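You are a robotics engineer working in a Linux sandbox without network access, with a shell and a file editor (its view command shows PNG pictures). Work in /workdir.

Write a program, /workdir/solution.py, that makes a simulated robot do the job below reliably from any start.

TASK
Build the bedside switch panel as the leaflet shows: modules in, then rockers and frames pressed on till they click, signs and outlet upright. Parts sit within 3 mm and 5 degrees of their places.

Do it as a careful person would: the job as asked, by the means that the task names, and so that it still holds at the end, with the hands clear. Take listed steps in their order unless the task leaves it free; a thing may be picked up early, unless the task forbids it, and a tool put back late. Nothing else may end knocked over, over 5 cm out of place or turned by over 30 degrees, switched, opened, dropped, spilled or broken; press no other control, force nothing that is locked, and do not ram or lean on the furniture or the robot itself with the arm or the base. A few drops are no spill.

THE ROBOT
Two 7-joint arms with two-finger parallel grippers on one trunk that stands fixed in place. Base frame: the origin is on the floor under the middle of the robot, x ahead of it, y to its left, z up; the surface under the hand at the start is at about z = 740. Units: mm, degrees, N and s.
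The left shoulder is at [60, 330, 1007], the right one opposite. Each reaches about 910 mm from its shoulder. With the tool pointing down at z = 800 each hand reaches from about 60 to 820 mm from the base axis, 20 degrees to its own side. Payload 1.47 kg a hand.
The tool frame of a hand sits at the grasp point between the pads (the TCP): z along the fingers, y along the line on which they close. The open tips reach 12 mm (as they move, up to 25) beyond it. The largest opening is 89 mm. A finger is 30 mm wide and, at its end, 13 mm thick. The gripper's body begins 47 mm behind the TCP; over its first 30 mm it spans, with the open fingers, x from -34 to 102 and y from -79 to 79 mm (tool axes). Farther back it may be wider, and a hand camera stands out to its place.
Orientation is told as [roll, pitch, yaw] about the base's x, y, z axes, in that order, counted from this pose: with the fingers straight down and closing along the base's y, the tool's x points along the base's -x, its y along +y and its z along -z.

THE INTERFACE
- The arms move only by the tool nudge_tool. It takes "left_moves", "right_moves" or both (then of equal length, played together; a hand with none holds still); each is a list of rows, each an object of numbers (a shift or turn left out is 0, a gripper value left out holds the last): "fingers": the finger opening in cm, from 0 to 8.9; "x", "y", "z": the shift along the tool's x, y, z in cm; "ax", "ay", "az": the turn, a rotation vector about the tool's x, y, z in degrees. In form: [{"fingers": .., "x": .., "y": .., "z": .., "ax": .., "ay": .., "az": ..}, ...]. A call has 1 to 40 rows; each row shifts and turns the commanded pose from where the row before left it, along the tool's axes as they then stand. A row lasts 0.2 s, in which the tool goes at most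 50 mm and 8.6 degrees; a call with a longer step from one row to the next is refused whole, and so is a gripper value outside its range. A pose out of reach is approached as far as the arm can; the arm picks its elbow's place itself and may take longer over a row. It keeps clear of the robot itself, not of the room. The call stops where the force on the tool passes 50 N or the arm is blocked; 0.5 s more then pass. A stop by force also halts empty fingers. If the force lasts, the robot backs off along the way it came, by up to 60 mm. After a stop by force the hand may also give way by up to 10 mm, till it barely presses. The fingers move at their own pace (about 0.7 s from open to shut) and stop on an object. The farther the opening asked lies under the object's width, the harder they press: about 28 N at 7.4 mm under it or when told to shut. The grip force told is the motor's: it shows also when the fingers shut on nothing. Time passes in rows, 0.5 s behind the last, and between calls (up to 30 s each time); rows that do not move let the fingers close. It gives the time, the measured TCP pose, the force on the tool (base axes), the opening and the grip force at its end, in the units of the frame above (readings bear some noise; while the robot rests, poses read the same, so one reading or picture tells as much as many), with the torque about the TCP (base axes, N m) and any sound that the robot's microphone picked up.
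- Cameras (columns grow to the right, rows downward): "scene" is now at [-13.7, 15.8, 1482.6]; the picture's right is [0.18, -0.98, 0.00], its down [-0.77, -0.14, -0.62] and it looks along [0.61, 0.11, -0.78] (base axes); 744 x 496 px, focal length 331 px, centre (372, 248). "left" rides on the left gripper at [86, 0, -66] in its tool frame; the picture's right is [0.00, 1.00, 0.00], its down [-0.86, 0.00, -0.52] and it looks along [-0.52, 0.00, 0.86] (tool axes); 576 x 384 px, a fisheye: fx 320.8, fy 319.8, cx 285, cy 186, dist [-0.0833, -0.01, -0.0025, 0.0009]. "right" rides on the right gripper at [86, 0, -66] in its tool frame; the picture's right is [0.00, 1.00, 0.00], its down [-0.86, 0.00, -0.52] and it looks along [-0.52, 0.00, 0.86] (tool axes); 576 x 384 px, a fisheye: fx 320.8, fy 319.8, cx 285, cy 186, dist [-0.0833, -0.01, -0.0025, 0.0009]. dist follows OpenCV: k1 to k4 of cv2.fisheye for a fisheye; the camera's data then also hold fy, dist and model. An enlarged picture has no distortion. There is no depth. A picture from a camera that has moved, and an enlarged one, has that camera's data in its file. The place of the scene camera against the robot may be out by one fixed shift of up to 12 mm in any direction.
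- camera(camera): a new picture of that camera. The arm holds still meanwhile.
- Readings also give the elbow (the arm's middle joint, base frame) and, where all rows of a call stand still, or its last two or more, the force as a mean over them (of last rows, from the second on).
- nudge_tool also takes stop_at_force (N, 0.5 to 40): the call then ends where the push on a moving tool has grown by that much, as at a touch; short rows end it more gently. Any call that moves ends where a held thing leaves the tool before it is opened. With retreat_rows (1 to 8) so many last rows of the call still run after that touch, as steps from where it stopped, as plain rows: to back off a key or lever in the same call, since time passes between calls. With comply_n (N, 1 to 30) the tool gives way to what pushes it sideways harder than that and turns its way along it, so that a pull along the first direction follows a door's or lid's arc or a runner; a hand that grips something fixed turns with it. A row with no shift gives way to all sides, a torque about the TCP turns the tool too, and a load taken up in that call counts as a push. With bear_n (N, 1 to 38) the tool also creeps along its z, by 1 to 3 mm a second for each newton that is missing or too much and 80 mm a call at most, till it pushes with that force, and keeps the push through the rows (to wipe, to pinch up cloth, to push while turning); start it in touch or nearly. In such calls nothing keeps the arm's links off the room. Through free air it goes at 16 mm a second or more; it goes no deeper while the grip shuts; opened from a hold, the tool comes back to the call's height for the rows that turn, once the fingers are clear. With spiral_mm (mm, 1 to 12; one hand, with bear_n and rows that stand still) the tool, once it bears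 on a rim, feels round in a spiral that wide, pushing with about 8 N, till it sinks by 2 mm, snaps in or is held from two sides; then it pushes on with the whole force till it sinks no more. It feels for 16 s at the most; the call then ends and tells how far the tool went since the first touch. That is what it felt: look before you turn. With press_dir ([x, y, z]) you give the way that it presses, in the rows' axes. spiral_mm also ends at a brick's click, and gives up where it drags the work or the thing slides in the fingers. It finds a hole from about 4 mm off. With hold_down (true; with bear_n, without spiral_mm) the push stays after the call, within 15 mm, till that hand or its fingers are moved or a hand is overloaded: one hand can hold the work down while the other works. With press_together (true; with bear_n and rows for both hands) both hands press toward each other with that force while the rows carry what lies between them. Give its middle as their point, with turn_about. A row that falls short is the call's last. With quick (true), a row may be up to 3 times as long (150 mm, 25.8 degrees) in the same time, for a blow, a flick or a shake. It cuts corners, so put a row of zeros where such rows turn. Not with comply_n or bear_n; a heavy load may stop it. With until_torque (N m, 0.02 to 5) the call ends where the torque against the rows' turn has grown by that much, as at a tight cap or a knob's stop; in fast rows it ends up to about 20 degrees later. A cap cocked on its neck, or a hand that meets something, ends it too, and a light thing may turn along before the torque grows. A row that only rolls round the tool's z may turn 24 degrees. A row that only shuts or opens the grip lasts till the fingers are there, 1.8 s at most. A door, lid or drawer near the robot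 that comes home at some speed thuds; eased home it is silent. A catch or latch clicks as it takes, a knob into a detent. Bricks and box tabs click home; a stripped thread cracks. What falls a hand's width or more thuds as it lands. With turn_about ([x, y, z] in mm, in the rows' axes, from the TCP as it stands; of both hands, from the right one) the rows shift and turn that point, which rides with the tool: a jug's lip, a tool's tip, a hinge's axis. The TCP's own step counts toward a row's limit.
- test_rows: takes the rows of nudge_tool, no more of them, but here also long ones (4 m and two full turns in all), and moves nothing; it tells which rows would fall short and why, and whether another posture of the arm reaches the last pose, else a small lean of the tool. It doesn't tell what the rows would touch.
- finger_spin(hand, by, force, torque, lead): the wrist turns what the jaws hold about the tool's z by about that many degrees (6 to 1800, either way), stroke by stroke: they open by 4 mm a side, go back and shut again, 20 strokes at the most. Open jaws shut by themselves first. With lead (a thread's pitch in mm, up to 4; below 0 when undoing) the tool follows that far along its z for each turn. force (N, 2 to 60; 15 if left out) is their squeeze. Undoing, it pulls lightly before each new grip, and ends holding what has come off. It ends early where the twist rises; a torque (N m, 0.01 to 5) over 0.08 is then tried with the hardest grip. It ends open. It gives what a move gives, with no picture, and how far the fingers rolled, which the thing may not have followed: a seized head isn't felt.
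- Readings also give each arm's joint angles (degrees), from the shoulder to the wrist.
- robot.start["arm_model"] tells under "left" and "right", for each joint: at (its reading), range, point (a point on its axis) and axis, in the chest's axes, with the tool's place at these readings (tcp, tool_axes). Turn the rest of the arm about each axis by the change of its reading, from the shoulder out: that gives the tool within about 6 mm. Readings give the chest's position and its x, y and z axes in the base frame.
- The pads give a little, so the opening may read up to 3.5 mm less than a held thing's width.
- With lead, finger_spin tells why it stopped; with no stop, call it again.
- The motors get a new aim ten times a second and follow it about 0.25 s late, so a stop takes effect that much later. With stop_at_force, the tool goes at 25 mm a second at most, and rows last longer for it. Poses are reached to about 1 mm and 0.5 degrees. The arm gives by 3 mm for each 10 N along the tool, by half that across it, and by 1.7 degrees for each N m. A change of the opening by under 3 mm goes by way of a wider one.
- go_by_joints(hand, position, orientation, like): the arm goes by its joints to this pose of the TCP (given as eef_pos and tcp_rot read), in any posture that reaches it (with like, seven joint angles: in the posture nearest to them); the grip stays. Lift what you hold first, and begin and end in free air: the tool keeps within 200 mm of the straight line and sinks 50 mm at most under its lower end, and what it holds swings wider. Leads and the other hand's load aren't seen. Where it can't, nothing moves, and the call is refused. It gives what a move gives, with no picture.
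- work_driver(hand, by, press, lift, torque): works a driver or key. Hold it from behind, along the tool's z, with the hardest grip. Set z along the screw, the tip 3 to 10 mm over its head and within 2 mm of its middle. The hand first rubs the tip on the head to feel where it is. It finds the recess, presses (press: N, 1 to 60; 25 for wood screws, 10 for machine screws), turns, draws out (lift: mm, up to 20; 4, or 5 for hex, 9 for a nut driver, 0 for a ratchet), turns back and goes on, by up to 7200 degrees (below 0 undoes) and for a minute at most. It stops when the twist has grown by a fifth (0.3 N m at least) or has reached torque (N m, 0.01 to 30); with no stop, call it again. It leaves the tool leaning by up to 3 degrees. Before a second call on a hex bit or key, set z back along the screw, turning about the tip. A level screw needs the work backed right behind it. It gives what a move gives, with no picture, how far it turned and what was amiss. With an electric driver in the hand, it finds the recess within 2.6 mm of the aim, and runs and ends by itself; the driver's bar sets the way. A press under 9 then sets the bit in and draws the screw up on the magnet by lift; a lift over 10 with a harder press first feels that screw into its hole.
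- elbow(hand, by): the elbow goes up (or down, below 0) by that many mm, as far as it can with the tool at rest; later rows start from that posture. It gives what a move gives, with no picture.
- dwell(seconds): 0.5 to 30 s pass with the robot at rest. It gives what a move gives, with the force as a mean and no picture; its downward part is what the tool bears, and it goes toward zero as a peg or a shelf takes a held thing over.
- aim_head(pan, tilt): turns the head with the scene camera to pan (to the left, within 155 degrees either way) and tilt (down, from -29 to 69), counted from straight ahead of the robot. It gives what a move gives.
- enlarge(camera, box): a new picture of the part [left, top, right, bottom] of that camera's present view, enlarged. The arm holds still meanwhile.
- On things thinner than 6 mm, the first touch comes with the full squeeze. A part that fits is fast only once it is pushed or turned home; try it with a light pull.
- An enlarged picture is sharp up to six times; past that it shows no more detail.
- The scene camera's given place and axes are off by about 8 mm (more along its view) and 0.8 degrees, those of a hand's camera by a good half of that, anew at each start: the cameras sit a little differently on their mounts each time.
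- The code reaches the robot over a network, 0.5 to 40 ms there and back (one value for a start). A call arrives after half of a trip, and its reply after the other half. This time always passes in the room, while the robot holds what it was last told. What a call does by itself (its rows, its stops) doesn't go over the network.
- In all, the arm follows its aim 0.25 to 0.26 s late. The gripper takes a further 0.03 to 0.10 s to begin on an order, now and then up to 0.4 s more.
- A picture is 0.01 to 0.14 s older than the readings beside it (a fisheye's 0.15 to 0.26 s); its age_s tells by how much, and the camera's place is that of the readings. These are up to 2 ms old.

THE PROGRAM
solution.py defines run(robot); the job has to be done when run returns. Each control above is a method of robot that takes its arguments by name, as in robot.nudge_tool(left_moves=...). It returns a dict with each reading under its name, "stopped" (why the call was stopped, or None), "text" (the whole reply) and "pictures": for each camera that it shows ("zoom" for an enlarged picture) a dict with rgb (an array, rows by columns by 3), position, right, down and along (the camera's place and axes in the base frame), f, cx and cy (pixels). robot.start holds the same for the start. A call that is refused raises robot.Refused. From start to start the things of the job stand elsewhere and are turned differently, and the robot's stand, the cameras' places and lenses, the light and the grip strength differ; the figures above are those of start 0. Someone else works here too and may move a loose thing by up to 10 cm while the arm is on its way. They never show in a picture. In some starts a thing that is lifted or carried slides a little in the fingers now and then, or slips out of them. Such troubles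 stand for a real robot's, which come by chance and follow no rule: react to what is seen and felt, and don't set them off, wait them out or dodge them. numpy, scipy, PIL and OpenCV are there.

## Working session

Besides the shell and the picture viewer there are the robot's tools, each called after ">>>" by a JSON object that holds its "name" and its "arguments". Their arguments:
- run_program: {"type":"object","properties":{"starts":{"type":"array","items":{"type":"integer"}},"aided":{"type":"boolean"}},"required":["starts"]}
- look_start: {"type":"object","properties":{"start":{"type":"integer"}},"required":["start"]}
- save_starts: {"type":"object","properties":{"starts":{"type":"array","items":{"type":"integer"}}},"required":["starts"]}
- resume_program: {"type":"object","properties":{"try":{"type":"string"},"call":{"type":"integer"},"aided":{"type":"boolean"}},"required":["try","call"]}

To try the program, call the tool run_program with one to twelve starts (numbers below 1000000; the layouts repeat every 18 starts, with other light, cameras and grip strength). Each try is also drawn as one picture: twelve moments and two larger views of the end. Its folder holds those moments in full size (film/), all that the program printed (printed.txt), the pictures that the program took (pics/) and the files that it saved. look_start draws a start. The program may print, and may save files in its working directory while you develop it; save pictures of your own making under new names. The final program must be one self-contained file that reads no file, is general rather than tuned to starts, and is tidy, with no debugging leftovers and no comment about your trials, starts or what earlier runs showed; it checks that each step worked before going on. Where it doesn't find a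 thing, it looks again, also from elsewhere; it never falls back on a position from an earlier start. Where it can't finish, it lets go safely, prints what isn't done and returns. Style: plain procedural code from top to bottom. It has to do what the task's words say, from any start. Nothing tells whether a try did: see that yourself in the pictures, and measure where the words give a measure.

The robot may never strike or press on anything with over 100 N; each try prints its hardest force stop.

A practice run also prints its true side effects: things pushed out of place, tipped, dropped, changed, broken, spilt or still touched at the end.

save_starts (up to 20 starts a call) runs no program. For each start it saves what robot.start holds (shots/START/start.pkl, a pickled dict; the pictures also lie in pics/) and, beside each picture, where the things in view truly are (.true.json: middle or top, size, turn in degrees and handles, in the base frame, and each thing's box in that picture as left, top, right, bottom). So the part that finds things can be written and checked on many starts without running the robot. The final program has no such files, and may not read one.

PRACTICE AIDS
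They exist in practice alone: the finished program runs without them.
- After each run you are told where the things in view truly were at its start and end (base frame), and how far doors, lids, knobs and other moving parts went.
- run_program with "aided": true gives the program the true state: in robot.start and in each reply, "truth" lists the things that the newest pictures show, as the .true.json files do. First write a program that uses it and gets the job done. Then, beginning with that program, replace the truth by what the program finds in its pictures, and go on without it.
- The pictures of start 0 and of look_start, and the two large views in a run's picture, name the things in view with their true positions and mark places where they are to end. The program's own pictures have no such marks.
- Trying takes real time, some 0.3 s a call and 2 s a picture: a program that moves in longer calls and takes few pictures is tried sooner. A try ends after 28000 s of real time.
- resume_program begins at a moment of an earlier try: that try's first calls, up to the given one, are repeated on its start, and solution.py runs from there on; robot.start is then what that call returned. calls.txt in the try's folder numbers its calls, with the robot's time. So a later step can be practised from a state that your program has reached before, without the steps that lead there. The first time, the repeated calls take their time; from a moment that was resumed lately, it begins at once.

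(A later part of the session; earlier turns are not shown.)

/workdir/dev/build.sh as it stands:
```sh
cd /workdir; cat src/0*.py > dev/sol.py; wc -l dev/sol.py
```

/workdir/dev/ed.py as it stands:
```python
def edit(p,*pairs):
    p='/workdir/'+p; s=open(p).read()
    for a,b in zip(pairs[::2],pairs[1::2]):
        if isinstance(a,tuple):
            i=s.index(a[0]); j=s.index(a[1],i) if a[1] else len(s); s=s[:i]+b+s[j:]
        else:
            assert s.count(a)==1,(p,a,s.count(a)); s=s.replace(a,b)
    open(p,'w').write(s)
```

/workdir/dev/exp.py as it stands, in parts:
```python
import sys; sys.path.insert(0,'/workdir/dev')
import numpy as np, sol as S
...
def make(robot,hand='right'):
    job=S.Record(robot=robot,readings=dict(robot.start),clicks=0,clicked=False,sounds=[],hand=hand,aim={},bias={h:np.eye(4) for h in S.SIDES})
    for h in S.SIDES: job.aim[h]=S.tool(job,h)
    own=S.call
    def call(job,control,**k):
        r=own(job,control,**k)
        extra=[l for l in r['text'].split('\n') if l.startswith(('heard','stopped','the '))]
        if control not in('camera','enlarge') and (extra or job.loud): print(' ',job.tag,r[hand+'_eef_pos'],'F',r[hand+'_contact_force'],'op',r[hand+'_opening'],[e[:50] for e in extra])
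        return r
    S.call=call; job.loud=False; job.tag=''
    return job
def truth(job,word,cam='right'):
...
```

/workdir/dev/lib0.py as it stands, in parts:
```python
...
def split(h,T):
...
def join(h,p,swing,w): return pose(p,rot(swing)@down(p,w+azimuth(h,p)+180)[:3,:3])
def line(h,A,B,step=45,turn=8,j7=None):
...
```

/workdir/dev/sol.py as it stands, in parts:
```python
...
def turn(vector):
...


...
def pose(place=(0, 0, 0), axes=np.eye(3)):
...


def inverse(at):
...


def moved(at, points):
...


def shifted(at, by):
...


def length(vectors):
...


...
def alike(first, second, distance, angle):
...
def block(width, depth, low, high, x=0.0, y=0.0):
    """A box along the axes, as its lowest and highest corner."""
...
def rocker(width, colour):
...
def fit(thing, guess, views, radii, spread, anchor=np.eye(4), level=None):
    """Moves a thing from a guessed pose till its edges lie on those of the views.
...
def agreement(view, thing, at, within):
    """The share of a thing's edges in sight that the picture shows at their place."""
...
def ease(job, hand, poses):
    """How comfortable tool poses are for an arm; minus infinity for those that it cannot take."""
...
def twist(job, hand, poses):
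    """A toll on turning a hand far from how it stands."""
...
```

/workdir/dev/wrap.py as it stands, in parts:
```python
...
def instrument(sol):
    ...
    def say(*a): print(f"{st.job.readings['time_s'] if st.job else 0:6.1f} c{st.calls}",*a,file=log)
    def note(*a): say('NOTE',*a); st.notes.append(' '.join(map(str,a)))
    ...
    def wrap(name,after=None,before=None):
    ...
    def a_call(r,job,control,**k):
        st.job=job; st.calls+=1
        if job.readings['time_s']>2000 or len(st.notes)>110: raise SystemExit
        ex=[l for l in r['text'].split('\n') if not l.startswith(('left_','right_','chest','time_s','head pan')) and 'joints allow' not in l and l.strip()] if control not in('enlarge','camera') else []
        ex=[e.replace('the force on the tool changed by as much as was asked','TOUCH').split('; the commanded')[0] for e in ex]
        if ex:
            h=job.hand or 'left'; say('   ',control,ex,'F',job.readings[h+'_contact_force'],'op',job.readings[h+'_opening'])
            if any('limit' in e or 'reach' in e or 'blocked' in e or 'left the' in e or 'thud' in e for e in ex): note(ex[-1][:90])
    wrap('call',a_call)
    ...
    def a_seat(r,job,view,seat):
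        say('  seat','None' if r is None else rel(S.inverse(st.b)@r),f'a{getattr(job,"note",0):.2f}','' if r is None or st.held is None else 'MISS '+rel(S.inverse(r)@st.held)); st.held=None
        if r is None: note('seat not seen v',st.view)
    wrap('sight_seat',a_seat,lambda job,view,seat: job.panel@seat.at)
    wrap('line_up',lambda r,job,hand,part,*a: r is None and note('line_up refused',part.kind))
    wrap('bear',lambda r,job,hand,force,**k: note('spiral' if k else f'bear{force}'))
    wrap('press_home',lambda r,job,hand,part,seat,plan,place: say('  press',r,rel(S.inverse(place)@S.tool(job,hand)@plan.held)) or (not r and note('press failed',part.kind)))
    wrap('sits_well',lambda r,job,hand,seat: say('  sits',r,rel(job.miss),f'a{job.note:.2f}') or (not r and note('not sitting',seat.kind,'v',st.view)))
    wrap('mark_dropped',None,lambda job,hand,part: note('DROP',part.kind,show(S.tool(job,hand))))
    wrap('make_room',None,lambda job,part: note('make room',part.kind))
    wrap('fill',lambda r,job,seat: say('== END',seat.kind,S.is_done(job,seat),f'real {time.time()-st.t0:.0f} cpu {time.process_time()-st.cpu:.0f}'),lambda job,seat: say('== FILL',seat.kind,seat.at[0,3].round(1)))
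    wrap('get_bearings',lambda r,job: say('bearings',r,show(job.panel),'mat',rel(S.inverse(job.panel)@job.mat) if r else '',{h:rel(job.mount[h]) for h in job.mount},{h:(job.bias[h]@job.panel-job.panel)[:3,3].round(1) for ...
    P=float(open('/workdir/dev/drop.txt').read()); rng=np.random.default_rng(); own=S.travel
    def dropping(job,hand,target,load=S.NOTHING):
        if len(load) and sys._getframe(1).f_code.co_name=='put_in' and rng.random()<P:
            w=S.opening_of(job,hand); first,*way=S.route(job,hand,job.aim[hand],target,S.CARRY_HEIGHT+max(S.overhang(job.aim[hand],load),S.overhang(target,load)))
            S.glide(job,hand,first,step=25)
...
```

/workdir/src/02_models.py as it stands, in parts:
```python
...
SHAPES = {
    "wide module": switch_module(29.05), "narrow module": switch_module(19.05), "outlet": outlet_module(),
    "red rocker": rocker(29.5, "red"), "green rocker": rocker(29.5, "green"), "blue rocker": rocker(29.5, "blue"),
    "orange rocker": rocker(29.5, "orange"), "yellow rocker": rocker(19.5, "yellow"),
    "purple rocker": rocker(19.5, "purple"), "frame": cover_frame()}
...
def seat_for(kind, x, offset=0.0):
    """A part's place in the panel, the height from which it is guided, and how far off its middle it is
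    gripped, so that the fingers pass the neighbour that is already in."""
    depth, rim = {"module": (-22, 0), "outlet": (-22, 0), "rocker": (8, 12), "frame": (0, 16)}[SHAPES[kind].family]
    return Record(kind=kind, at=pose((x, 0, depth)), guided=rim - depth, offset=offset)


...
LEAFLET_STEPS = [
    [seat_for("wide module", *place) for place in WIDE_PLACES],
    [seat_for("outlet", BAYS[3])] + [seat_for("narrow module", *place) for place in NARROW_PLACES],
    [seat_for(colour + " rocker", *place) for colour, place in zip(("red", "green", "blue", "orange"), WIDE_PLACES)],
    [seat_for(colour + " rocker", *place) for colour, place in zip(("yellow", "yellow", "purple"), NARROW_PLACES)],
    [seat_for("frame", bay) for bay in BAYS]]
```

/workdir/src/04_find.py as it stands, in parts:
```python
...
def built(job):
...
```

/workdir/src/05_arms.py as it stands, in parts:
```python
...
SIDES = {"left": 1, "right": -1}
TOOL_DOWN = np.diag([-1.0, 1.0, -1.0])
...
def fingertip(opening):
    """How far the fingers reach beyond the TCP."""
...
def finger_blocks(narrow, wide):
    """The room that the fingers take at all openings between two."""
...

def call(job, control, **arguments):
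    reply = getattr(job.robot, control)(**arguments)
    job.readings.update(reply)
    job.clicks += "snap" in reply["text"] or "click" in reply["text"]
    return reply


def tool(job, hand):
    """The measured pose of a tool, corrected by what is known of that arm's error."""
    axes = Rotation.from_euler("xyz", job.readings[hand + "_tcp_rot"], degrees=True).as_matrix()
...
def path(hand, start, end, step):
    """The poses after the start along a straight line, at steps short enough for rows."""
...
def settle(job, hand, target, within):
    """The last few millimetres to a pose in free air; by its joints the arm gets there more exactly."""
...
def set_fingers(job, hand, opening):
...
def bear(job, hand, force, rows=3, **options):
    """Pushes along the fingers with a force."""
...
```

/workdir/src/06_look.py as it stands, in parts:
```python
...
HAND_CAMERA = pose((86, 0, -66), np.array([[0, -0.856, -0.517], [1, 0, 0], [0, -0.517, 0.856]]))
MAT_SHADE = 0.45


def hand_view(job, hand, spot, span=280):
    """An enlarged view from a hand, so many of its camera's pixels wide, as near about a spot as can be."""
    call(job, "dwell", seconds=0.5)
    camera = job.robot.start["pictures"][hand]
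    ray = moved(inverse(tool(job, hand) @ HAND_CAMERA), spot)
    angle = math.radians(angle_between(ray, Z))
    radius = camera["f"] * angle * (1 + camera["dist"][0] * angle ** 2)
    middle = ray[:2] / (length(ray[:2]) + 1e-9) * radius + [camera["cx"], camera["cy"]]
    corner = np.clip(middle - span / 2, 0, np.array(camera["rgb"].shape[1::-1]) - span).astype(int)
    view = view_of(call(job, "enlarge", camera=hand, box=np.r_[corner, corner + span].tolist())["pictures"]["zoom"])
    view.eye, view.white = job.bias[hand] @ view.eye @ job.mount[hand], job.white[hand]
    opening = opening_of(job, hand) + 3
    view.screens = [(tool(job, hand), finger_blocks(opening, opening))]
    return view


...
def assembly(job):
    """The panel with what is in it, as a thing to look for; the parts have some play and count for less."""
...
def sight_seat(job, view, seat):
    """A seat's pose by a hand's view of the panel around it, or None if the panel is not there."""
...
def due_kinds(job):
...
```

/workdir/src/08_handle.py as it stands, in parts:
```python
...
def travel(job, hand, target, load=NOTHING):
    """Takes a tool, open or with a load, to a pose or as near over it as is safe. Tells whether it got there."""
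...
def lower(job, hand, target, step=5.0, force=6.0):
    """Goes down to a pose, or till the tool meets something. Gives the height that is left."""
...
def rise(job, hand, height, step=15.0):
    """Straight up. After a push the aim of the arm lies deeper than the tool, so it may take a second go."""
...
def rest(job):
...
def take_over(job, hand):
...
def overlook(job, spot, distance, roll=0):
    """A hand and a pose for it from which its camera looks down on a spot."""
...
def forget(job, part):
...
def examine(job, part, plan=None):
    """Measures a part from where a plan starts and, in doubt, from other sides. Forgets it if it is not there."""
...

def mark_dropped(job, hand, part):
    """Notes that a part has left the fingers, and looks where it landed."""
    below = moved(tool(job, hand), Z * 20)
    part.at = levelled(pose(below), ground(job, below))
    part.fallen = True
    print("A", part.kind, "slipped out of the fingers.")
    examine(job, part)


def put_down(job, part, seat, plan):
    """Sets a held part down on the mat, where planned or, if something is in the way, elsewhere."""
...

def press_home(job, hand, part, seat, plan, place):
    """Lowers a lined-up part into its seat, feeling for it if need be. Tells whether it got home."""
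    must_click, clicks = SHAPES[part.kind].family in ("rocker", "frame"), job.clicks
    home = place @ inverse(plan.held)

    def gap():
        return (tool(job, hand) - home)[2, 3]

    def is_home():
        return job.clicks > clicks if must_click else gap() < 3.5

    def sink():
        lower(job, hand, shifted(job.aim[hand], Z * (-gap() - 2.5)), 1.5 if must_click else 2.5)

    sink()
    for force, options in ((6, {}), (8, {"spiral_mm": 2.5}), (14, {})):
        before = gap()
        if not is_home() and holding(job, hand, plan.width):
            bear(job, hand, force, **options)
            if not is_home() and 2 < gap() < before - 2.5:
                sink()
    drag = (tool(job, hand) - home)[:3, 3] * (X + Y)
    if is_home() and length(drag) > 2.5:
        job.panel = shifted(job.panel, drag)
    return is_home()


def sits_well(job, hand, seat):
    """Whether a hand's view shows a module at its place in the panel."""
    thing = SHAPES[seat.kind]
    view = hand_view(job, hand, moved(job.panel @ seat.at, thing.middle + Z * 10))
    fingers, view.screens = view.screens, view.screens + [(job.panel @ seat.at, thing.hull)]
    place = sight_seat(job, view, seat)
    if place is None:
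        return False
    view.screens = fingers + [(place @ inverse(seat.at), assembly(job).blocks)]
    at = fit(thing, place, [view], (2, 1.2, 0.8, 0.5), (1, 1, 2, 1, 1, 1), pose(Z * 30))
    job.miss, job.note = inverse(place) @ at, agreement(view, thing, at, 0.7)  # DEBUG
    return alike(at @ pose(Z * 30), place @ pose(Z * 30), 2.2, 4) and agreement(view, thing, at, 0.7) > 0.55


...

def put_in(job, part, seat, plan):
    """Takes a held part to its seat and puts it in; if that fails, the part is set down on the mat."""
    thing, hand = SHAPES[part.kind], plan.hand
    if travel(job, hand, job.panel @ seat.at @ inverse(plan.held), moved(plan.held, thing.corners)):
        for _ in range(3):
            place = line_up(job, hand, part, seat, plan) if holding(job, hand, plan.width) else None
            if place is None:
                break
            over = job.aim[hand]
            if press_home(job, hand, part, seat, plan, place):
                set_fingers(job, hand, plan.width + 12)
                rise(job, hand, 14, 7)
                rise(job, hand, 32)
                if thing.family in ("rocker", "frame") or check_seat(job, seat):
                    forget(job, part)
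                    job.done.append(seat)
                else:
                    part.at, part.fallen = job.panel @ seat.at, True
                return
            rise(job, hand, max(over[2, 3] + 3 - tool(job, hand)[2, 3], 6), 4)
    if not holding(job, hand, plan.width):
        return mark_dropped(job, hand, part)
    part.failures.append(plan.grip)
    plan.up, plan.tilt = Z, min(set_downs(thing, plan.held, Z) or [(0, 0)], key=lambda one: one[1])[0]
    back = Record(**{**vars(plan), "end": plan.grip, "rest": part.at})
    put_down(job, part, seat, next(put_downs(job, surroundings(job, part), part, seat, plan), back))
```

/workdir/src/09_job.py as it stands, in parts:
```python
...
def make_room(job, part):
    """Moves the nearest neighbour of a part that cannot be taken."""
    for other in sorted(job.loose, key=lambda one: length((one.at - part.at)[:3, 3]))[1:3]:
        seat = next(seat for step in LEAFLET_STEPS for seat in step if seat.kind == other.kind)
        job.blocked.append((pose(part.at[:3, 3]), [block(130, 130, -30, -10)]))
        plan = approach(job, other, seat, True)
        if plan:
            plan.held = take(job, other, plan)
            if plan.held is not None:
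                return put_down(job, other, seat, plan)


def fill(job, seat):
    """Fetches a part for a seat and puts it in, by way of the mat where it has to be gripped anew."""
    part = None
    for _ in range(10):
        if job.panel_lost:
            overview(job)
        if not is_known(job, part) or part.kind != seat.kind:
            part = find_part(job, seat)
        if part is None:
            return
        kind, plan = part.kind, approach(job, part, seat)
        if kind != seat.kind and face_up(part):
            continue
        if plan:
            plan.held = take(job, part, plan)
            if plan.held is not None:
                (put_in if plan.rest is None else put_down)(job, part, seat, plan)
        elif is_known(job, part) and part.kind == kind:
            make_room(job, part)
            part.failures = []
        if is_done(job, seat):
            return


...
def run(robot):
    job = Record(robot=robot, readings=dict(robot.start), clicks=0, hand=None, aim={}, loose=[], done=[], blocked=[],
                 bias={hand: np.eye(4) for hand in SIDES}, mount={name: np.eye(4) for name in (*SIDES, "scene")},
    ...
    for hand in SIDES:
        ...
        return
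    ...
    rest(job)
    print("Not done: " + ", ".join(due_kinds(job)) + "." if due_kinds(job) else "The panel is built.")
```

>>> {"name": "resume_program", "arguments": {"try": "025_start42", "call": 677, "aided": true}}

```text
start 42: the program ran to its end; ended at 927 s after 45 calls; force stops 0; side effects: none; picture: runs/027_start42/film.png
truly, at the start (base frame, mm): wide switch module middle [519.0, 11.0, 767.0], turned 54.0 degrees; wide switch module middle [522.0, -182.0, 767.0], turned 110.0 degrees; wide switch module middle [548.0, 275.0, 767.0], turned -23.0 degrees; wide switch module middle [459.0, -182.0, 767.0], turned 6.0 degrees; narrow switch module middle [419.0, 75.0, 767.0], turned -12.0 degrees; narrow switch module middle [589.0, -123.0, 762.0], turned 94.0 degrees; narrow switch module middle [448.0, 7.0, 767.0], turned 176.0 degrees; outlet module middle [448.0, -293.0, 768.0], turned -90.0 degrees; wide rocker middle [518.0, -66.0, 754.0], turned 66.0 degrees; wide rocker middle [528.0, 80.0, 754.0], turned -90.0 degrees; wide rocker middle [594.0, -277.0, 744.0], turned 175.0 degrees; wide rocker middle [591.0, 42.0, 744.0], turned -178.0 degrees; narrow rocker middle [619.0, 206.0, 744.0], turned -31.0 degrees; narrow rocker middle [563.0, -388.0, 754.0], turned 126.0 degrees; narrow rocker middle [586.0, -32.0, 744.0], turned -16.0 degrees; cover frame middle [285.0, 219.0, 756.0], turned -18.0 degrees
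truly, at the end (base frame, mm): narrow switch module middle [327.0, -87.0, 773.0], turned 89.0 degrees; narrow switch module middle [327.0, -127.0, 773.0], turned 89.0 degrees; narrow switch module middle [326.0, -107.0, 773.0], turned -91.0 degrees; outlet module middle [326.0, -196.0, 774.0], turned -91.0 degrees; wide rocker middle [329.0, 86.0, 790.0], turned -90.0 degrees; wide rocker middle [328.0, 56.0, 790.0], turned -90.0 degrees; wide rocker middle [327.0, -3.0, 790.0], turned -90.0 degrees; wide rocker middle [328.0, -33.0, 790.0], turned -90.0 degrees; narrow rocker middle [327.0, -87.0, 790.0], turned -92.0 degrees; narrow rocker middle [326.0, -107.0, 790.0], turned -92.0 degrees; narrow rocker middle [327.0, -127.0, 790.0], turned -92.0 degrees; cover frame middle [328.0, -18.0, 784.0], turned -91.0 degrees; cover frame middle [324.0, -368.0, 756.0], turned 88.0 degrees; cover frame middle [329.0, 71.0, 785.0], turned -90.0 degrees; cover frame middle [439.0, -443.0, 756.0], turned -6.0 degrees; panel base middle [327.0, -63.0, 764.0], turned -91.0 degrees
  lift [326.1, -106.2, 794.8] F [0.8, -1.2, 0.0] op 86.0 ['heard: pop']
  lift [325.7, -106.0, 797.7] F [-0.2, 0.8, -0.9] op 86.0 []
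  lift [325.5, -106.4, 799.9] F [0.5, 0.6, 0.1] op 86.0 []
  lift [325.4, -106.1, 801.9] F [-0.4, 0.4, -0.7] op 86.0 []
  lift [324.6, -107.0, 852.5] F [-0.4, -0.1, -0.6] op 86.0 []
     narrow rocker [326.0, -87.0, 790.0] -92.0 0
     narrow rocker [325.0, -127.0, 790.0] -92.0 0
     cover frame [327.0, -18.0, 784.0] -91.0 0
     cover frame [325.0, -107.0, 845.0] 88.0 0
     cover frame [329.0, 71.0, 785.0] -90.0 0
     cover frame [439.0, -443.0, 756.0] -6.0 0
  lift [324.6, -367.4, 764.7] F [0.6, 0.0, 1.4] op 86.0 ['stopped in row 18 (right hand): the force on the t']
  rocker -87 [325.8, -86.6, 818.5] F [-0.4, -0.3, 0.4] op 0.1 ['heard: snap', 'stopped in row 8 (right hand): the force on the to']
  rocker -87 [326.2, -86.3, 818.3] F [-1.7, -2.1, 7.1] op 0.1 []
  rocker -87 [326.5, -86.2, 818.2] F [-4.3, -1.0, 12.1] op 0.1 []
  rocker -107 [326.2, -107.2, 818.2] F [0.5, 0.3, 1.0] op 0.1 ['heard: snap', 'stopped in row 9 (right hand): the force on the to']
  rocker -107 [326.5, -107.0, 818.1] F [0.2, 1.0, 5.4] op 0.1 []
  rocker -107 [326.7, -106.8, 818.1] F [-2.2, -1.6, 11.1] op 0.1 []
  rocker -127 [324.8, -126.5, 818.2] F [0.3, -0.5, 1.6] op 0.1 ['heard: snap', 'stopped in row 9 (right hand): the force on the to']
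  rocker -127 [325.6, -126.4, 818.2] F [-2.5, -2.1, 7.3] op 0.1 []
  rocker -127 [325.6, -126.5, 818.2] F [-2.6, -0.9, 10.8] op 0.1 []
  rocker -33 [327.2, -32.6, 818.3] F [0.8, -1.1, 0.6] op 0.1 ['stopped in row 8 (right hand): the force on the to']
  rocker -33 [327.5, -32.3, 818.1] F [-2.4, -2.2, 7.0] op 0.1 []
  rocker -33 [327.6, -32.2, 818.1] F [-3.3, -4.7, 14.4] op 0.1 []
     narrow rocker [327.0, -87.0, 790.0] -92.0 0
     narrow rocker [326.0, -107.0, 790.0] -92.0 0
     narrow rocker [327.0, -127.0, 790.0] -92.0 0
     cover frame [328.0, -18.0, 784.0] -91.0 0
     cover frame [324.0, -368.0, 756.0] 88.0 0
     cover frame [329.0, 71.0, 785.0] -90.0 0
     cover frame [439.0, -443.0, 756.0] -6.0 0
```

```bash
cd /workdir; cat > dev/t44.py <<'EOF'
import glob,re,collections
C=collections.Counter(); 
for p in sorted(glob.glob('runs/02[0-5]*/log.txt')):
    L=open(p).read().split('\n'); kind=None; last=0
    for i,l in enumerate(L):
        if '== FILL' in l: kind=l.split()[-2]
        if 'MISS' in l: last=i
        if '  press ' in l and kind:
            seg=L[last+1:i+1]
            st=[s.split('NOTE ')[1] for s in seg if 'NOTE' in s and ('bear' in s or 'spiral' in s)]
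            C[kind,tuple(st),'True' in l]+=1
            if kind in('frame','rocker') and ('spiral' in st or 'False' in l):
                held=[s for s in L[last-2:last] if 'in tool' in s]
                print(p.split('/')[1],kind,held[-1].split('in tool')[1] if held else '', 'MISS',L[last].split('MISS')[1])
                for s in seg:
                    if 'NOTE' not in s and 'stops so far' not in s: print('      ',re.sub(r"'stopped in row[^']*'",'stop',s[12:])[:170])
for k in sorted(C): print(k,C[k])
EOF
python3 dev/t44.py | cut -c1-170 | tail -150
```

```text
020_start0 rocker  [-3.2  0.3 28.2] MISS  [ 0.2 -0.1  6. ] r[-0.1  0.3  0.1]
          lower left 4.2 xy [-0.   0.4]
         press False [-2.3  1.   1.6] r[0.1 0.7 0.1]
020_start0 rocker  [ 2.5  0.3 26.1] MISS  [-0.3 -0.2  7. ] r[-0.1 -1.1 -0.3]
           nudge_tool [stop] F [0.6, -0.2, 0.3] op 50.1
          lower left 9.0 xy [0.3 0.2]
           nudge_tool ['the left tool went since the first touch: [-1.4, -1.2, -7.6]', 'heard: snap', stop] F [0.6, -0.2, 1.9] op 50.1
         press True [ 1.2 -0.6 -1.6] r[ 0.1 -2.1 -0.7]
021_start11 rocker  [ 1.9 -0.1 26.4] MISS  [0.3 0.3 6.4] r[ 0.2 -0.3  0.3]
           nudge_tool [stop] F [-0.3, 0.2, 1.5] op 49.9
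          lower left 9.7 xy [ 0.4 -0.3]
           nudge_tool ['the left tool went since the first touch: [-3.1, -0.1, -6.7]', 'heard: snap', stop] F [0.3, -0.8, 1.7] op 49.9
         press True [ 1.1 -1.1 -0.8] r[ 2.2 -1.3 -0.2]
021_start11 rocker  [-2.1 -0.6 26.5] MISS  [-0.3  0.1  6.1] r[0.2 0.2 0.4]
          lower left 4.3 xy [0.9 1.4]
         press False [-3.1  1.3  1.7] r[0.5 0.5 0.4]
021_start11 rocker  [-2.2 -0.9 26.6] MISS  [-0.4  0.3  6. ] r[-0.   0.5 -0.1]
          lower left 4.5 xy [1.3 0.9]
         press False [-2.8  1.9  1.5] r[ 0.2  0.7 -0.1]
021_start11 rocker  [-5.4  0.4 25.3] MISS  [-0.3  0.1  6.2] r[ 0.2 -0.2  0.1]
           nudge_tool [stop] F [-1.0, 1.0, 1.2] op 50.0
          lower left 5.4 xy [ 0.7 -0.2]
           nudge_tool ['the left tool went since the first touch: [-0.6, 2.8, -3.6]', 'heard: snap', stop] F [-0.1, -0.4, 1.7] op 50.0
         press True [-2.1 -0.3 -1.6] r[ 0.  -0.3  0.1]
021_start11 rocker  [ 6.4  0.8 25.1] MISS  [0.3 0.2 7.2] r[-0.1 -0.7  0.1]
           nudge_tool [stop] F [0.7, 1.1, 0.2] op 49.9
          lower left 10.9 xy [-0.1 -0.8]
           nudge_tool ['the left tool went since the first touch: [-2.8, -2.5, -0.9]'] F [3.1, -0.9, 7.6] op 49.9
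         press False [ 2.8 -1.9  6.2] r[ 0.4 -0.8  0.3]
021_start11 rocker  [ 7.   0.6 25. ] MISS  [ 0.7 -0.1  7.6] r[-0.1 -0.6  0.3]
           nudge_tool [stop] F [0.7, -0.2, 1.5] op 49.9
          lower left 11.2 xy [ 0.2 -0.2]
           nudge_tool ['the left tool went since the first touch: [-2.1, -3.4, -0.1]'] F [2.7, 0.0, 7.6] op 49.9
         press False [ 4.3 -2.1  6.8] r[ 0.3 -1.3 -2.1]
021_start11 rocker  [ 6.7  0.8 24.4] MISS  [ 0.2 -0.2  7.5] r[ 0.  -0.   0.3]
           nudge_tool [stop] F [-1.1, 0.0, 0.6] op 49.9
          lower left 11.1 xy [-0.4 -0.1]
           nudge_tool ['the left tool went since the first touch: [0.8, -2.9, 0.0]'] F [1.7, 1.2, 6.4] op 49.9
         press False [3.7 1.5 7.1] r[ 0.3 -0.4  1. ]
021_start11 rocker  [ 7.5  0.4 25.1] MISS  [0.4 0.1 7.3] r[-0.  -1.2  0. ]
           nudge_tool [stop] F [-0.8, 0.1, 0.8] op 50.0
          lower left 10.7 xy [ 0.5 -0.1]
           nudge_tool ['the left tool went since the first touch: [4.6, -0.8, -1.1]'] F [0.4, 3.3, 7.0] op 50.0
         press False [1.8 5.7 5.4] r[ 0.5 -1.2  0.3]
021_start11 rocker  [ 7.7  0.5 24.3] MISS  [-0.2 -0.3  7.6] r[ 0.5  0.  -0.6]
           nudge_tool [stop] F [0.0, 0.2, 2.6] op 50.0
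          lower left 11.6 xy [ 0. -0.]
           nudge_tool ['the left tool went since the first touch: [3.7, 1.0, -0.3]'] F [-2.7, 1.2, 8.3] op 50.0
         press False [0.2 4.  6.8] r[ 0.2 -0.4 -2.7]
021_start11 rocker  [ 7.7  0.5 24.2] MISS  [0.1 0.4 7.4] r[ 0.  -0.2  0. ]
           nudge_tool [stop] F [-0.3, 0.1, 1.0] op 50.0
          lower left 11.0 xy [ 0.1 -0.7]
           nudge_tool ['the left tool went since the first touch: [1.6, 2.6, -0.2]'] F [0.2, -1.6, 6.6] op 50.0
         press False [-2.7  2.3  6.3] r[ 0.1 -0.9  1.5]
021_start11 rocker  [ 7.   0.3 26.2] MISS  [0.3 0.4 7.3] r[-0.3 -0.6  0.8]
           nudge_tool [stop] F [-0.4, 0.2, 2.3] op 50.0
          lower left 10.9 xy [ 0.2 -0.1]
           nudge_tool ['the left tool went since the first touch: [-2.3, 4.4, -4.7]', stop] F [-0.4, 0.6, 1.1] op 50.0
           nudge_tool [stop] F [-0.5, -0.2, 0.9] op 50.0
          lower left 5.1 xy [ 0.3 -0.3]
           nudge_tool ['heard: snap'] F [-2.2, -0.7, 11.0] op 50.0
         press True [-1.5  0.1 -1.3] r[ 0.5 -0.7  1. ]
021_start11 rocker  [ 7.2  0.6 24.9] MISS  [0.3 0.1 7.5] r[ 0.1 -0.6 -1.1]
           nudge_tool [stop] F [-0.7, -0.1, 1.2] op 49.9
          lower left 11.8 xy [-0.1 -0.3]
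           nudge_tool ['the left tool went since the first touch: [-0.3, 0.0, -8.0]', 'heard: snap', stop] F [0.2, 0.2, 0.3] op 49.9
         press True [ 1.3  0.5 -0.9] r[ 0.3 -1.3 -1.4]
021_start13 rocker  [ 2.5 -0.5 26.5] MISS  [0.3 0.1 6.5] r[ 0.3 -0.4  0. ]
           nudge_tool [stop] F [-0.5, 1.2, 1.4] op 50.0
          lower left 9.6 xy [ 0.5 -0.1]
           nudge_tool ['the left tool went since the first touch: [-1.3, -0.3, -7.6]', 'heard: snap', stop] F [-0.4, 0.4, 2.8] op 50.0
         press True [ 1.4 -0.8 -1.4] r[ 0.6 -1.4 -0.5]
021_start13 rocker  [-1.3 -0.7 26.5] MISS  [-0.2 -0.2  6.5] r[-0.3  0.5 -0.1]
           nudge_tool [stop] F [0.5, -0.4, 1.7] op 50.0
          lower left 5.4 xy [0.7 1.1]
           nudge_tool ['the right tool went since the first touch: [-0.5, -2.9, -3.5]', 'heard: snap', stop] F [0.2, -0.8, 1.2] op 50.0
         press True [ 1.8 -0.3 -1.3] r[-0.2  0.6 -0.1]
021_start14 rocker  [-0.8 -1.1 27.3] MISS  [0.4 0.2 5.9] r[0.2 0.1 0.2]
           nudge_tool [stop] F [0.2, 0.3, 2.2] op 50.0
          lower left 4.9 xy [0.2 1.4]
         press False [-2.8  0.8  1.7] r[0.4 0.4 0.2]
021_start14 rocker  [ 6.7 -0.2 26.7] MISS  [-0.1 -0.2  6.8] r[-0.2  0.   0.3]
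           nudge_tool [stop] F [0.0, -0.3, 0.6] op 49.8
          lower left 10.2 xy [-0.3 -0.2]
           nudge_tool ['the left tool went since the first touch: [-0.6, 2.0, -8.1]', 'heard: snap', stop] F [0.3, -1.4, 0.7] op 49.8
         press True [-1.5 -0.3 -1.5] r[ 0.  -0.3  0.3]
021_start14 rocker  [ 6.9 -1.1 26.9] MISS  [0.5 0.1 6.8] r[ 0.6 -1.4  1.5]
           nudge_tool [stop] F [-0.2, -0.6, 1.2] op 49.9
          lower left 10.0 xy [0.4 0.5]
           nudge_tool ['the right tool went since the first touch: [-0.8, -2.3, -7.8]', 'heard: snap', stop] F [1.1, -0.3, 0.9] op 49.9
         press True [ 2.  -0.8 -1.5] r[ 0.2 -0.1  0.2]
021_start15 rocker  [ 2.2 -0.5 26.1] MISS  [0.1 0.3 6.2] r[ 0.4 -0.8 -0.1]
           nudge_tool [stop] F [-0.2, -0.3, 0.9] op 49.9
          lower left 9.1 xy [0.3 0.3]
           nudge_tool ['the left tool went since the first touch: [-1.7, -0.2, -7.2]', 'heard: snap', stop] F [-1.2, -0.1, 2.8] op 49.9
         press True [ 1.4 -0.5 -1.4] r[ 1.  -2.  -0.5]
021_start8 rocker  [ 2.5 -0.2 25.7] MISS  [-0.2 -0.5  6.4] r[-0.1  0.8 -0.2]
           nudge_tool [stop] F [-0.1, -0.9, 0.9] op 50.0
          lower left 9.3 xy [ 0.6 -0.2]
           nudge_tool ['the left tool went since the first touch: [-1.0, -1.3, -7.6]', 'heard: snap', stop] F [0.3, 0.0, 0.4] op 50.0
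         press True [ 1.9  0.2 -1.4] r[ 0.2 -0.1 -0.5]
021_start8 rocker  [-1.4  0.4 27.5] MISS  [-0.3 -0.   6.2] r[-0.1  0.1 -0.5]
           nudge_tool [stop] F [-0.1, -0.2, 0.7] op 49.9
          lower left 5.0 xy [0.3 0.5]
         press False [-1.6  1.5  1.6] r[ 0.1  0.3 -0.5]
021_start8 rocker  [ 7.8  0.  26. ] MISS  [ 0.  -0.1  6.9] r[ 0.5 -0.7  0.5]
           nudge_tool [stop] F [-1.0, 0.3, 0.7] op 50.1
          lower left 9.8 xy [-0.1 -0.6]
           nudge_tool ['the left tool went since the first touch: [-1.1, -1.9, -7.9]', 'heard: snap', stop] F [0.8, 0.9, 1.1] op 50.1
         press True [ 1.6 -0.6 -1. ] r[ 0.8 -0.6  0.1]
021_start9 rocker  [ 3.3  0.4 25.6] MISS  [-0.5  0.3  7.8] r[-0.  -0.5  0.6]
           nudge_tool [stop] F [0.9, 0.3, 0.5] op 49.9
          lower left 11.7 xy [ 0.4 -0.3]
           nudge_tool ['the left tool went since the first touch: [-1.1, 1.0, -7.6]', 'heard: snap', stop] F [-1.0, 0.0, -0.2] op 49.9
         press True [-0.7  0.1 -0.1] r[ 0.3 -1.6  0.8]
023_start4 frame  [ 0.6 -0.  15.8] MISS  [ 0.3  0.1 18.6] r[ 0.  -0.1 -0. ]
            nudge_tool [stop] F [0.3, 0.2, 0.9] op 86.3
           lower left 16.4 xy [ 0.4 -0.8]
            nudge_tool ['the left tool went since the first touch: [-0.9, 3.0, -14.2]', 'heard: snap', stop] F [-0.1, -1.0, 0.0] op 86.3
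          press True [-0.6 -0.2 -1. ] r[ 0.1 -1.6  0.1]
025_start42 frame  [-1.  -0.3 15.3] MISS  [ 0.1 -0.4 18.2] r[0.1 0.1 0.2]
           nudge_tool [stop] F [-0.4, -0.6, 1.9] op 86.0
          lower left 2.9 xy [ 0.2 -0.9]
           nudge_tool ['the right tool went since the first touch: [0.0, 0.0, 0.7]', stop] F [-1.3, -1.8, 2.9] op 86.0
           nudge_tool ['heard: snap'] F [-4.6, -7.2, 14.1] op 86.0
         press True [ 0.9  0.2 -0.6] r[-0.4 -0.3  0. ]
025_start46 rocker  [ 7.4  1.  26.3] MISS  [ 0.4 -0.4  6.4] r[-0.1  0.  -0. ]
           nudge_tool [stop] F [-0.5, -0.2, 1.3] op 50.1
          lower left 9.4 xy [0.4 0.5]
           nudge_tool ['the right tool went since the first touch: [-0.5, 3.2, -3.5]', 'heard: snap', stop] F [1.1, 1.6, 1.2] op 50.1
         press True [-3.7 -0.2  2.8] r[0.  0.7 0.1]
('frame', (), True) 54
('frame', ('bear6',), True) 5
('frame', ('bear6', 'spiral'), True) 1
('frame', ('bear6', 'spiral', 'bear14'), True) 1
('module', (), False) 1
('module', (), True) 98
('module', ('bear6',), True) 17
('module', ('bear6', 'spiral'), True) 14
('module', ('bear6', 'spiral', 'bear14'), True) 1
('outlet', (), True) 15
('outlet', ('bear6',), True) 2
('outlet', ('bear6', 'spiral'), True) 1
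('outlet', ('bear6', 'spiral', 'bear14'), False) 1
('rocker', (), True) 98
('rocker', ('bear6',), True) 6
('rocker', ('bear6', 'bear14'), False) 5
('rocker', ('bear6', 'spiral'), True) 13
('rocker', ('bear6', 'spiral', 'bear14'), False) 6
('rocker', ('bear6', 'spiral', 'bear14'), True) 1
```

```bash
cd /workdir; cat > /tmp/e1.py <<'EOF'
import sys; sys.path.insert(0,'/workdir/dev')
from ed import edit
edit('src/02_models.py',
 '''    depth, rim = {"module": (-22, 0), "outlet": (-22, 0), "rocker": (8, 12), "frame": (0, 16)}[SHAPES[kind].family]
    return Record(kind=kind, at=pose((x, 0, depth)), guided=rim - depth, offset=offset)
''','''    family = SHAPES[kind].family
    depth, rim = {"module": (-22, 0), "outlet": (-22, 0), "rocker": (8, 12), "frame": (0, 16)}[family]
    return Record(kind=kind, at=pose((x, 0, depth)), guided=rim - depth, offset=offset,
                  clicks=family in ("rocker", "frame"))
''')
edit('src/05_arms.py',
 '''def call(job, control, **arguments):
    reply = getattr(job.robot, control)(**arguments)
    job.readings.update(reply)
    job.clicks += "snap" in reply["text"] or "click" in reply["text"]
    return reply
''','''def call(job, control, **arguments):
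    """Uses a control, keeps its readings, and listens: a catch snaps as it takes and pops as it lets go."""
    reply = getattr(job.robot, control)(**arguments)
    job.readings.update(reply)
    heard = "".join(line for line in reply["text"].splitlines() if line.startswith("heard"))
    job.snaps += heard.count("snap") + heard.count("click")
    job.pops += heard.count("pop")
    return reply
''')
edit('src/06_look.py',
 '''    view.screens = [(tool(job, hand), finger_blocks(opening, opening))]
''','''    view.screens = [(tool(job, hand), np.array([*finger_blocks(opening, opening), GRIPPER_BODY]))]
''',
 '''MAT_SHADE = 0.45
''','''GRIPPER_BODY = block(60, 110, -60, -47)
MAT_SHADE = 0.45
''')
edit('src/08_handle.py',
 '''def mark_dropped(job, hand, part):
    """Notes that a part has left the fingers, and looks where it landed."""
''','''def mark_dropped(job, hand, part):
    """Notes that a part has left the fingers and has to be looked for under them."""
''',
 '''    print("A", part.kind, "slipped out of the fingers.")
    examine(job, part)
''','''    print("Slipped out of the fingers:", part.kind)
''',
 ('def press_home(','    def sink():'),
 '''def press_home(job, hand, part, seat, plan, place):
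    """Lowers a lined-up part into its seat, feeling for it if need be. Tells whether it got home.

    A frame that is down around the rockers is not worked about, since that pops them off."""
    home, snaps = place @ inverse(plan.held), job.snaps

    def gap():
        return (tool(job, hand) - home)[2, 3]

    def is_home():
        if seat.clicks and job.snaps > snaps:
            return gap() < 5
        return gap() < {"rocker": -math.inf, "frame": 1.5}.get(SHAPES[part.kind].family, 3.5)

''',
 '1.5 if must_click else 2.5','1.5 if seat.clicks else 2.5',
 ('def sits_well(','def put_in('),
 '''def press_on(job, seat):
    """Presses with the fingertips on the middle of a rocker, or on two bars of a frame, that lies at its place."""
    thing = SHAPES[seat.kind]
    opening = 58 if thing.family == "frame" else 0
    top = job.panel @ seat.at @ pose(Z * (2 * thing.middle[2] + fingertip(opening)))
    choices = [(hand, top @ pose(axes=turn(Z * roll) @ TOOL_DOWN)) for hand in SIDES for roll in (0, 180)]
    hand, touch = max(choices, key=lambda one: (ease(job, one[0], one[1][None]) - twist(job, one[0], one[1][None]))[0])
    take_over(job, hand)
    if travel(job, hand, touch):
        snaps = job.snaps
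        set_fingers(job, hand, opening)
        settle(job, hand, shifted(touch, Z * 12), 0.8)
        lower(job, hand, shifted(touch, Z * -3), 1.5, 4.0)
        if job.snaps == snaps:
            bear(job, hand, 10)
        rise(job, hand, 25)


def all_fast(job, seats):
    """Whether, by the sounds heard, as many catches hold as these seats have."""
    return job.snaps - job.pops >= sum(seat.clicks for seat in seats)


def make_fast(job, last):
    """Presses on rockers and frames, from the one put on last outward, till all are fast. Tells whether they are."""
    seats = [seat for seat in job.done + [last] if seat.clicks]
    for seat in sorted(seats, key=lambda seat: abs(seat.at[0, 3] - last.at[0, 3]) + 40 * (seat.kind == "frame")):
        if not all_fast(job, seats):
            press_on(job, seat)
    return all_fast(job, seats)


def sits_well(job, seat):
    """Whether the view from the working hand shows a module at its place in the panel."""
    thing = SHAPES[seat.kind]
    view = hand_view(job, job.hand, moved(job.panel @ seat.at, thing.middle + Z * 10))
    fingers, view.screens = view.screens, view.screens + [(job.panel @ seat.at, thing.hull)]
    place = sight_seat(job, view, seat)
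    if place is None:
        return False
    view.screens = fingers + [(place @ inverse(seat.at), assembly(job).blocks)]
    at = fit(thing, place, [view], (2, 1.2, 0.8, 0.5), (1, 1, 2, 1, 1, 1), pose(Z * 30))
    job.miss, job.note = inverse(place) @ at, agreement(view, thing, at, 0.7)  # DEBUG
    return alike(at @ pose(Z * 30), place @ pose(Z * 30), 2.2, 4) and agreement(view, thing, at, 0.7) > 0.75


def found_seated(job, seat):
    """Whether a part that left the fingers sits in its seat after all: it snapped in, or two views of three show it."""
    if seat.clicks:
        return all_fast(job, job.done + [seat])
    verdicts = []
    for roll in (0, 70, -70):
        if len(verdicts) < 2 or verdicts[0] != verdicts[1]:
            hand, hover = overlook(job, (job.panel @ seat.at)[:3, 3] + Z * 30, 90, roll)
            take_over(job, hand)
            travel(job, hand, hover)
            verdicts.append(sits_well(job, seat))
    return verdicts[-1]


def mark_done(job, part, seat):
    forget(job, part)
    job.done.append(seat)


''',
 ('            over = job.aim[hand]\n','            rise(job, hand, max(over'),
 '''            over, snaps = job.aim[hand], job.snaps
            if press_home(job, hand, part, seat, plan, place):
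                part.at, part.fallen, snapped = job.panel @ seat.at, True, job.snaps > snaps
                set_fingers(job, hand, plan.width + 12)
                rise(job, hand, 14, 7)
                rise(job, hand, 32)
                if (make_fast(job, seat) or snapped) if seat.clicks else sits_well(job, seat):
                    mark_done(job, part, seat)
                return
''')
edit('src/09_job.py',
 '''                return put_down(job, other, seat, plan)
''','''                put_down(job, other, seat, plan)
                if other.fallen:
                    examine(job, other)
                return
''',
 '''        if part is None:
            return
        kind, plan''','''        if (part is None or length((part.at - job.panel @ seat.at)[:2, 3]) < 45) and found_seated(job, seat):
            return mark_done(job, part, seat)
        if part is None:
            return
        kind, plan''',
 'clicks=0, hand=None','snaps=0, pops=0, hand=None',
 '''    print("Not done: " + ", ".join(due_kinds(job)) + "." if due_kinds(job) else "The panel is built.")
''','''    undone = due_kinds(job) + ["a rocker or frame that came loose"] * (not all_fast(job, job.done))
    print("Not done: " + ", ".join(undone) + "." if undone else "The panel is built.")
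''')
edit('dev/wrap.py',
 '''lambda r,job,hand,seat: say('  sits\'''','''lambda r,job,seat: say('  sits\'''',
 "or 'thud' in e for","or 'thud' in e or 'pop' in e for",
 "    wrap('mark_dropped'","""    wrap('press_on',lambda r,job,seat: note('press_on',seat.kind,job.snaps-st.b),lambda job,seat: job.snaps)
    wrap('found_seated',lambda r,job,seat: note('found seated',r))
    wrap('mark_dropped'""")
edit('dev/exp.py','clicks=0,clicked=False,sounds=[]','snaps=0,pops=0')
EOF
python3 /tmp/e1.py && sh dev/build.sh
cat > solution.py <<'EOF'
import sys; sys.path.insert(0,'/workdir/dev')
from exp import *
def run(robot):
    job=make(robot); h='right'; print(list(robot.start.keys()))
    job.panel=pose((327,-62.5,778),S.turn(Z*-91)); job.mat=job.panel@pose((0,82,-28)); job.leaflet=job.mat@pose((0,300,0),S.turn(X*60)); job.out_of_reach={k:[] for k in S.SIDES}
    job.done=sum(S.LEAFLET_STEPS[:4],[])+S.LEAFLET_STEPS[4][:2]; job.snaps=9; job.pops=2; job.loud=True
    seat=S.LEAFLET_STEPS[4][2]
    S.set_fingers(job,h,89); S.rise(job,h,14,7); S.rise(job,h,32); job.loud=False
    own=S.press_on
    def po(job,seat):
        job.tag=f'{seat.kind} {seat.at[0,3]:.0f}'; t=job.readings['time_s']; own(job,seat); print(job.tag,job.snaps,job.pops,job.hand,round(job.readings['time_s']-t,1))
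    S.press_on=po
    print(S.make_fast(job,seat))
    po(job,seat); po(job,S.LEAFLET_STEPS[4][0]); po(job,S.LEAFLET_STEPS[2][0])
    S.rest(job)
EOF
```

```text
1914 dev/sol.py
```

>>> {"name": "resume_program", "arguments": {"try": "025_start42", "call": 677, "aided": true}}

```text
start 42: the program ran to its end; ended at 1002 s after 109 calls; force stops 0; side effects: none; picture: runs/028_start42/film.png
truly, at the start (base frame, mm): wide switch module middle [519.0, 11.0, 767.0], turned 54.0 degrees; wide switch module middle [522.0, -182.0, 767.0], turned 110.0 degrees; wide switch module middle [548.0, 275.0, 767.0], turned -23.0 degrees; wide switch module middle [459.0, -182.0, 767.0], turned 6.0 degrees; narrow switch module middle [419.0, 75.0, 767.0], turned -12.0 degrees; narrow switch module middle [589.0, -123.0, 762.0], turned 94.0 degrees; narrow switch module middle [448.0, 7.0, 767.0], turned 176.0 degrees; outlet module middle [448.0, -293.0, 768.0], turned -90.0 degrees; wide rocker middle [518.0, -66.0, 754.0], turned 66.0 degrees; wide rocker middle [528.0, 80.0, 754.0], turned -90.0 degrees; wide rocker middle [594.0, -277.0, 744.0], turned 175.0 degrees; wide rocker middle [591.0, 42.0, 744.0], turned -178.0 degrees; narrow rocker middle [619.0, 206.0, 744.0], turned -31.0 degrees; narrow rocker middle [563.0, -388.0, 754.0], turned 126.0 degrees; narrow rocker middle [586.0, -32.0, 744.0], turned -16.0 degrees; cover frame middle [285.0, 219.0, 756.0], turned -18.0 degrees
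truly, at the end (base frame, mm): outlet module middle [326.0, -196.0, 774.0], turned -91.0 degrees; wide rocker middle [329.0, 86.0, 790.0], turned -90.0 degrees; wide rocker middle [328.0, 56.0, 790.0], turned -90.0 degrees; wide rocker middle [328.0, -2.0, 790.0], turned -90.0 degrees; wide rocker middle [328.0, -33.0, 790.0], turned -90.0 degrees; narrow rocker middle [327.0, -87.0, 790.0], turned -92.0 degrees; narrow rocker middle [327.0, -107.0, 790.0], turned -91.0 degrees; narrow rocker middle [325.0, -127.0, 790.0], turned -92.0 degrees; cover frame middle [328.0, -18.0, 784.0], turned -91.0 degrees; cover frame middle [327.0, -107.0, 784.0], turned 88.0 degrees; cover frame middle [329.0, 71.0, 784.0], turned -90.0 degrees; cover frame middle [439.0, -443.0, 756.0], turned -6.0 degrees; yellow cloth middle [419.0, 465.0, 746.0]
st position', 'chest axes', 'head pan, tilt', 'heard', 'stopped in row 3 (right hand)', 'truth', 'pictures', 'arm_model']
   [325.6, -106.7, 792.3] F [0.2, 0.0, 0.4] op 88.6 []
   [325.8, -106.4, 805.8] F [-0.2, 0.1, -1.4] op 88.6 []
   [325.2, -106.0, 838.3] F [-0.4, 0.3, 0.3] op 88.6 []
  yellow rocker 44 [326.5, -107.2, 818.4] F [0.3, -0.3, 0.7] op 0.2 ['heard: snap', 'stopped in row 10 (right hand): the force on the t']
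yellow rocker 44 10 2 right 6.4
  purple rocker 65 [326.2, -127.2, 818.2] F [0.1, -0.1, 1.1] op 0.0 ['stopped in row 10 (right hand): the force on the t']
purple rocker 65 10 2 right 9.7
  yellow rocker 24 [327.1, -87.4, 818.3] F [0.0, -0.1, -0.3] op 0.2 ['stopped in row 10 (right hand): the force on the t']
yellow rocker 24 10 2 right 9.5
  frame 44 [326.5, -106.8, 811.8] F [-0.3, -0.2, 0.3] op 57.6 ['stopped in row 10 (right hand): the force on the t']
frame 44 10 2 right 8.3
  orange rocker -29 [328.2, -32.6, 818.3] F [-0.4, -0.6, -0.4] op 0.0 ['stopped in row 10 (right hand): the force on the t']
orange rocker -29 10 2 right 10.1
  blue rocker -60 [327.4, -2.4, 818.2] F [0.0, -0.1, -0.3] op 0.0 ['stopped in row 10 (right hand): the force on the t']
blue rocker -60 10 2 right 9.6
  frame -44 [328.3, -18.8, 811.7] F [-0.8, 0.6, -0.1] op 57.8 ['stopped in row 10 (right hand): the force on the t']
frame -44 10 2 right 9.2
  green rocker -118 [329.3, 55.9, 818.3] F [0.1, 0.1, -0.2] op 0.0 ['stopped in row 10 (right hand): the force on the t']
green rocker -118 10 2 right 9.3
  red rocker -149 [329.9, 86.5, 818.5] F [0.1, -0.1, -0.1] op 0.0 ['stopped in row 10 (right hand): the force on the t']
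red rocker -149 10 2 right 9.8
  frame -134 [330.0, 71.0, 811.7] F [-0.2, 0.4, 0.5] op 58.1 ['heard: snap', 'stopped in row 10 (right hand): the force on the t']
frame -134 11 2 right 7.6
False
  frame 44 [326.2, -106.8, 811.7] F [-1.2, -0.1, 1.0] op 57.9 ['stopped in row 10 (right hand): the force on the t']
  frame 44 [327.0, -106.4, 817.6] F [-0.2, -1.1, 0.6] op 58.1 ['stopped in row 2 (right hand): the held thing left']
frame 44 11 2 right 9.7
  frame -134 [329.5, 70.9, 811.8] F [0.6, 0.5, 0.5] op 58.0 ['stopped in row 10 (right hand): the force on the t']
  frame -134 [330.2, 70.7, 815.4] F [0.1, 0.1, 1.0] op 58.1 ['stopped in row 2 (right hand): the held thing left']
frame -134 11 2 right 10.3
  red rocker -149 [329.9, 86.9, 818.4] F [0.6, -0.9, 0.4] op 0.2 ['stopped in row 10 (right hand): the force on the t']
red rocker -149 11 2 right 9.8
```

```bash
cd /workdir; cat > /tmp/e1.py <<'EOF'
import sys; sys.path.insert(0,'/workdir/dev')
from ed import edit
edit('src/08_handle.py',
 ('def press_on(','    hand, touch = max('),
 '''def press_on(job, seat):
    """Presses on a part that lies at its place: with both fingers on a frame, with one edge of them on a rocker."""
    opening, tilt, edge = (58, 0, 0) if seat.kind == "frame" else (0, 10, 14)
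    top = job.panel @ seat.at @ pose(2 * SHAPES[seat.kind].middle)
    tips = pose(axes=TOOL_DOWN @ turn(Y * tilt)) @ pose((edge, 0, -fingertip(opening)))
    choices = [(hand, top @ pose(axes=turn(Z * roll)) @ tips) for hand in SIDES for roll in (0, 180)]
''')
edit('src/05_arms.py',
 '''    heard = "".join(line for line in reply["text"].splitlines() if line.startswith("heard"))
''','''    heard = str(reply.get("heard"))
''')
EOF
python3 /tmp/e1.py && sh dev/build.sh
cat > solution.py <<'EOF'
import sys; sys.path.insert(0,'/workdir/dev')
from exp import *
def run(robot):
    job=make(robot); h='right'; print(repr(robot.start['heard']))
    job.panel=pose((327,-62.5,778),S.turn(Z*-91)); job.mat=job.panel@pose((0,82,-28)); job.leaflet=job.mat@pose((0,300,0),S.turn(X*60)); job.out_of_reach={k:[] for k in S.SIDES}
    job.done=sum(S.LEAFLET_STEPS[:4],[])+S.LEAFLET_STEPS[4][:2]; job.snaps=9; job.pops=2; job.loud=True
    seat=S.LEAFLET_STEPS[4][2]
    S.set_fingers(job,h,89); S.rise(job,h,14,7); S.rise(job,h,32); job.loud=False
    own=S.press_on
    def po(job,seat):
        job.tag=f'{seat.kind} {seat.at[0,3]:.0f}'; t=job.readings['time_s']; own(job,seat); print(job.tag,job.snaps,job.pops,job.hand,round(job.readings['time_s']-t,1))
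    for s in (S.LEAFLET_STEPS[3][1],S.LEAFLET_STEPS[3][2],seat,S.LEAFLET_STEPS[3][0],seat): po(job,s)
    truth(job,'narrow rocker|frame')
EOF
```

```text
1914 dev/sol.py
```

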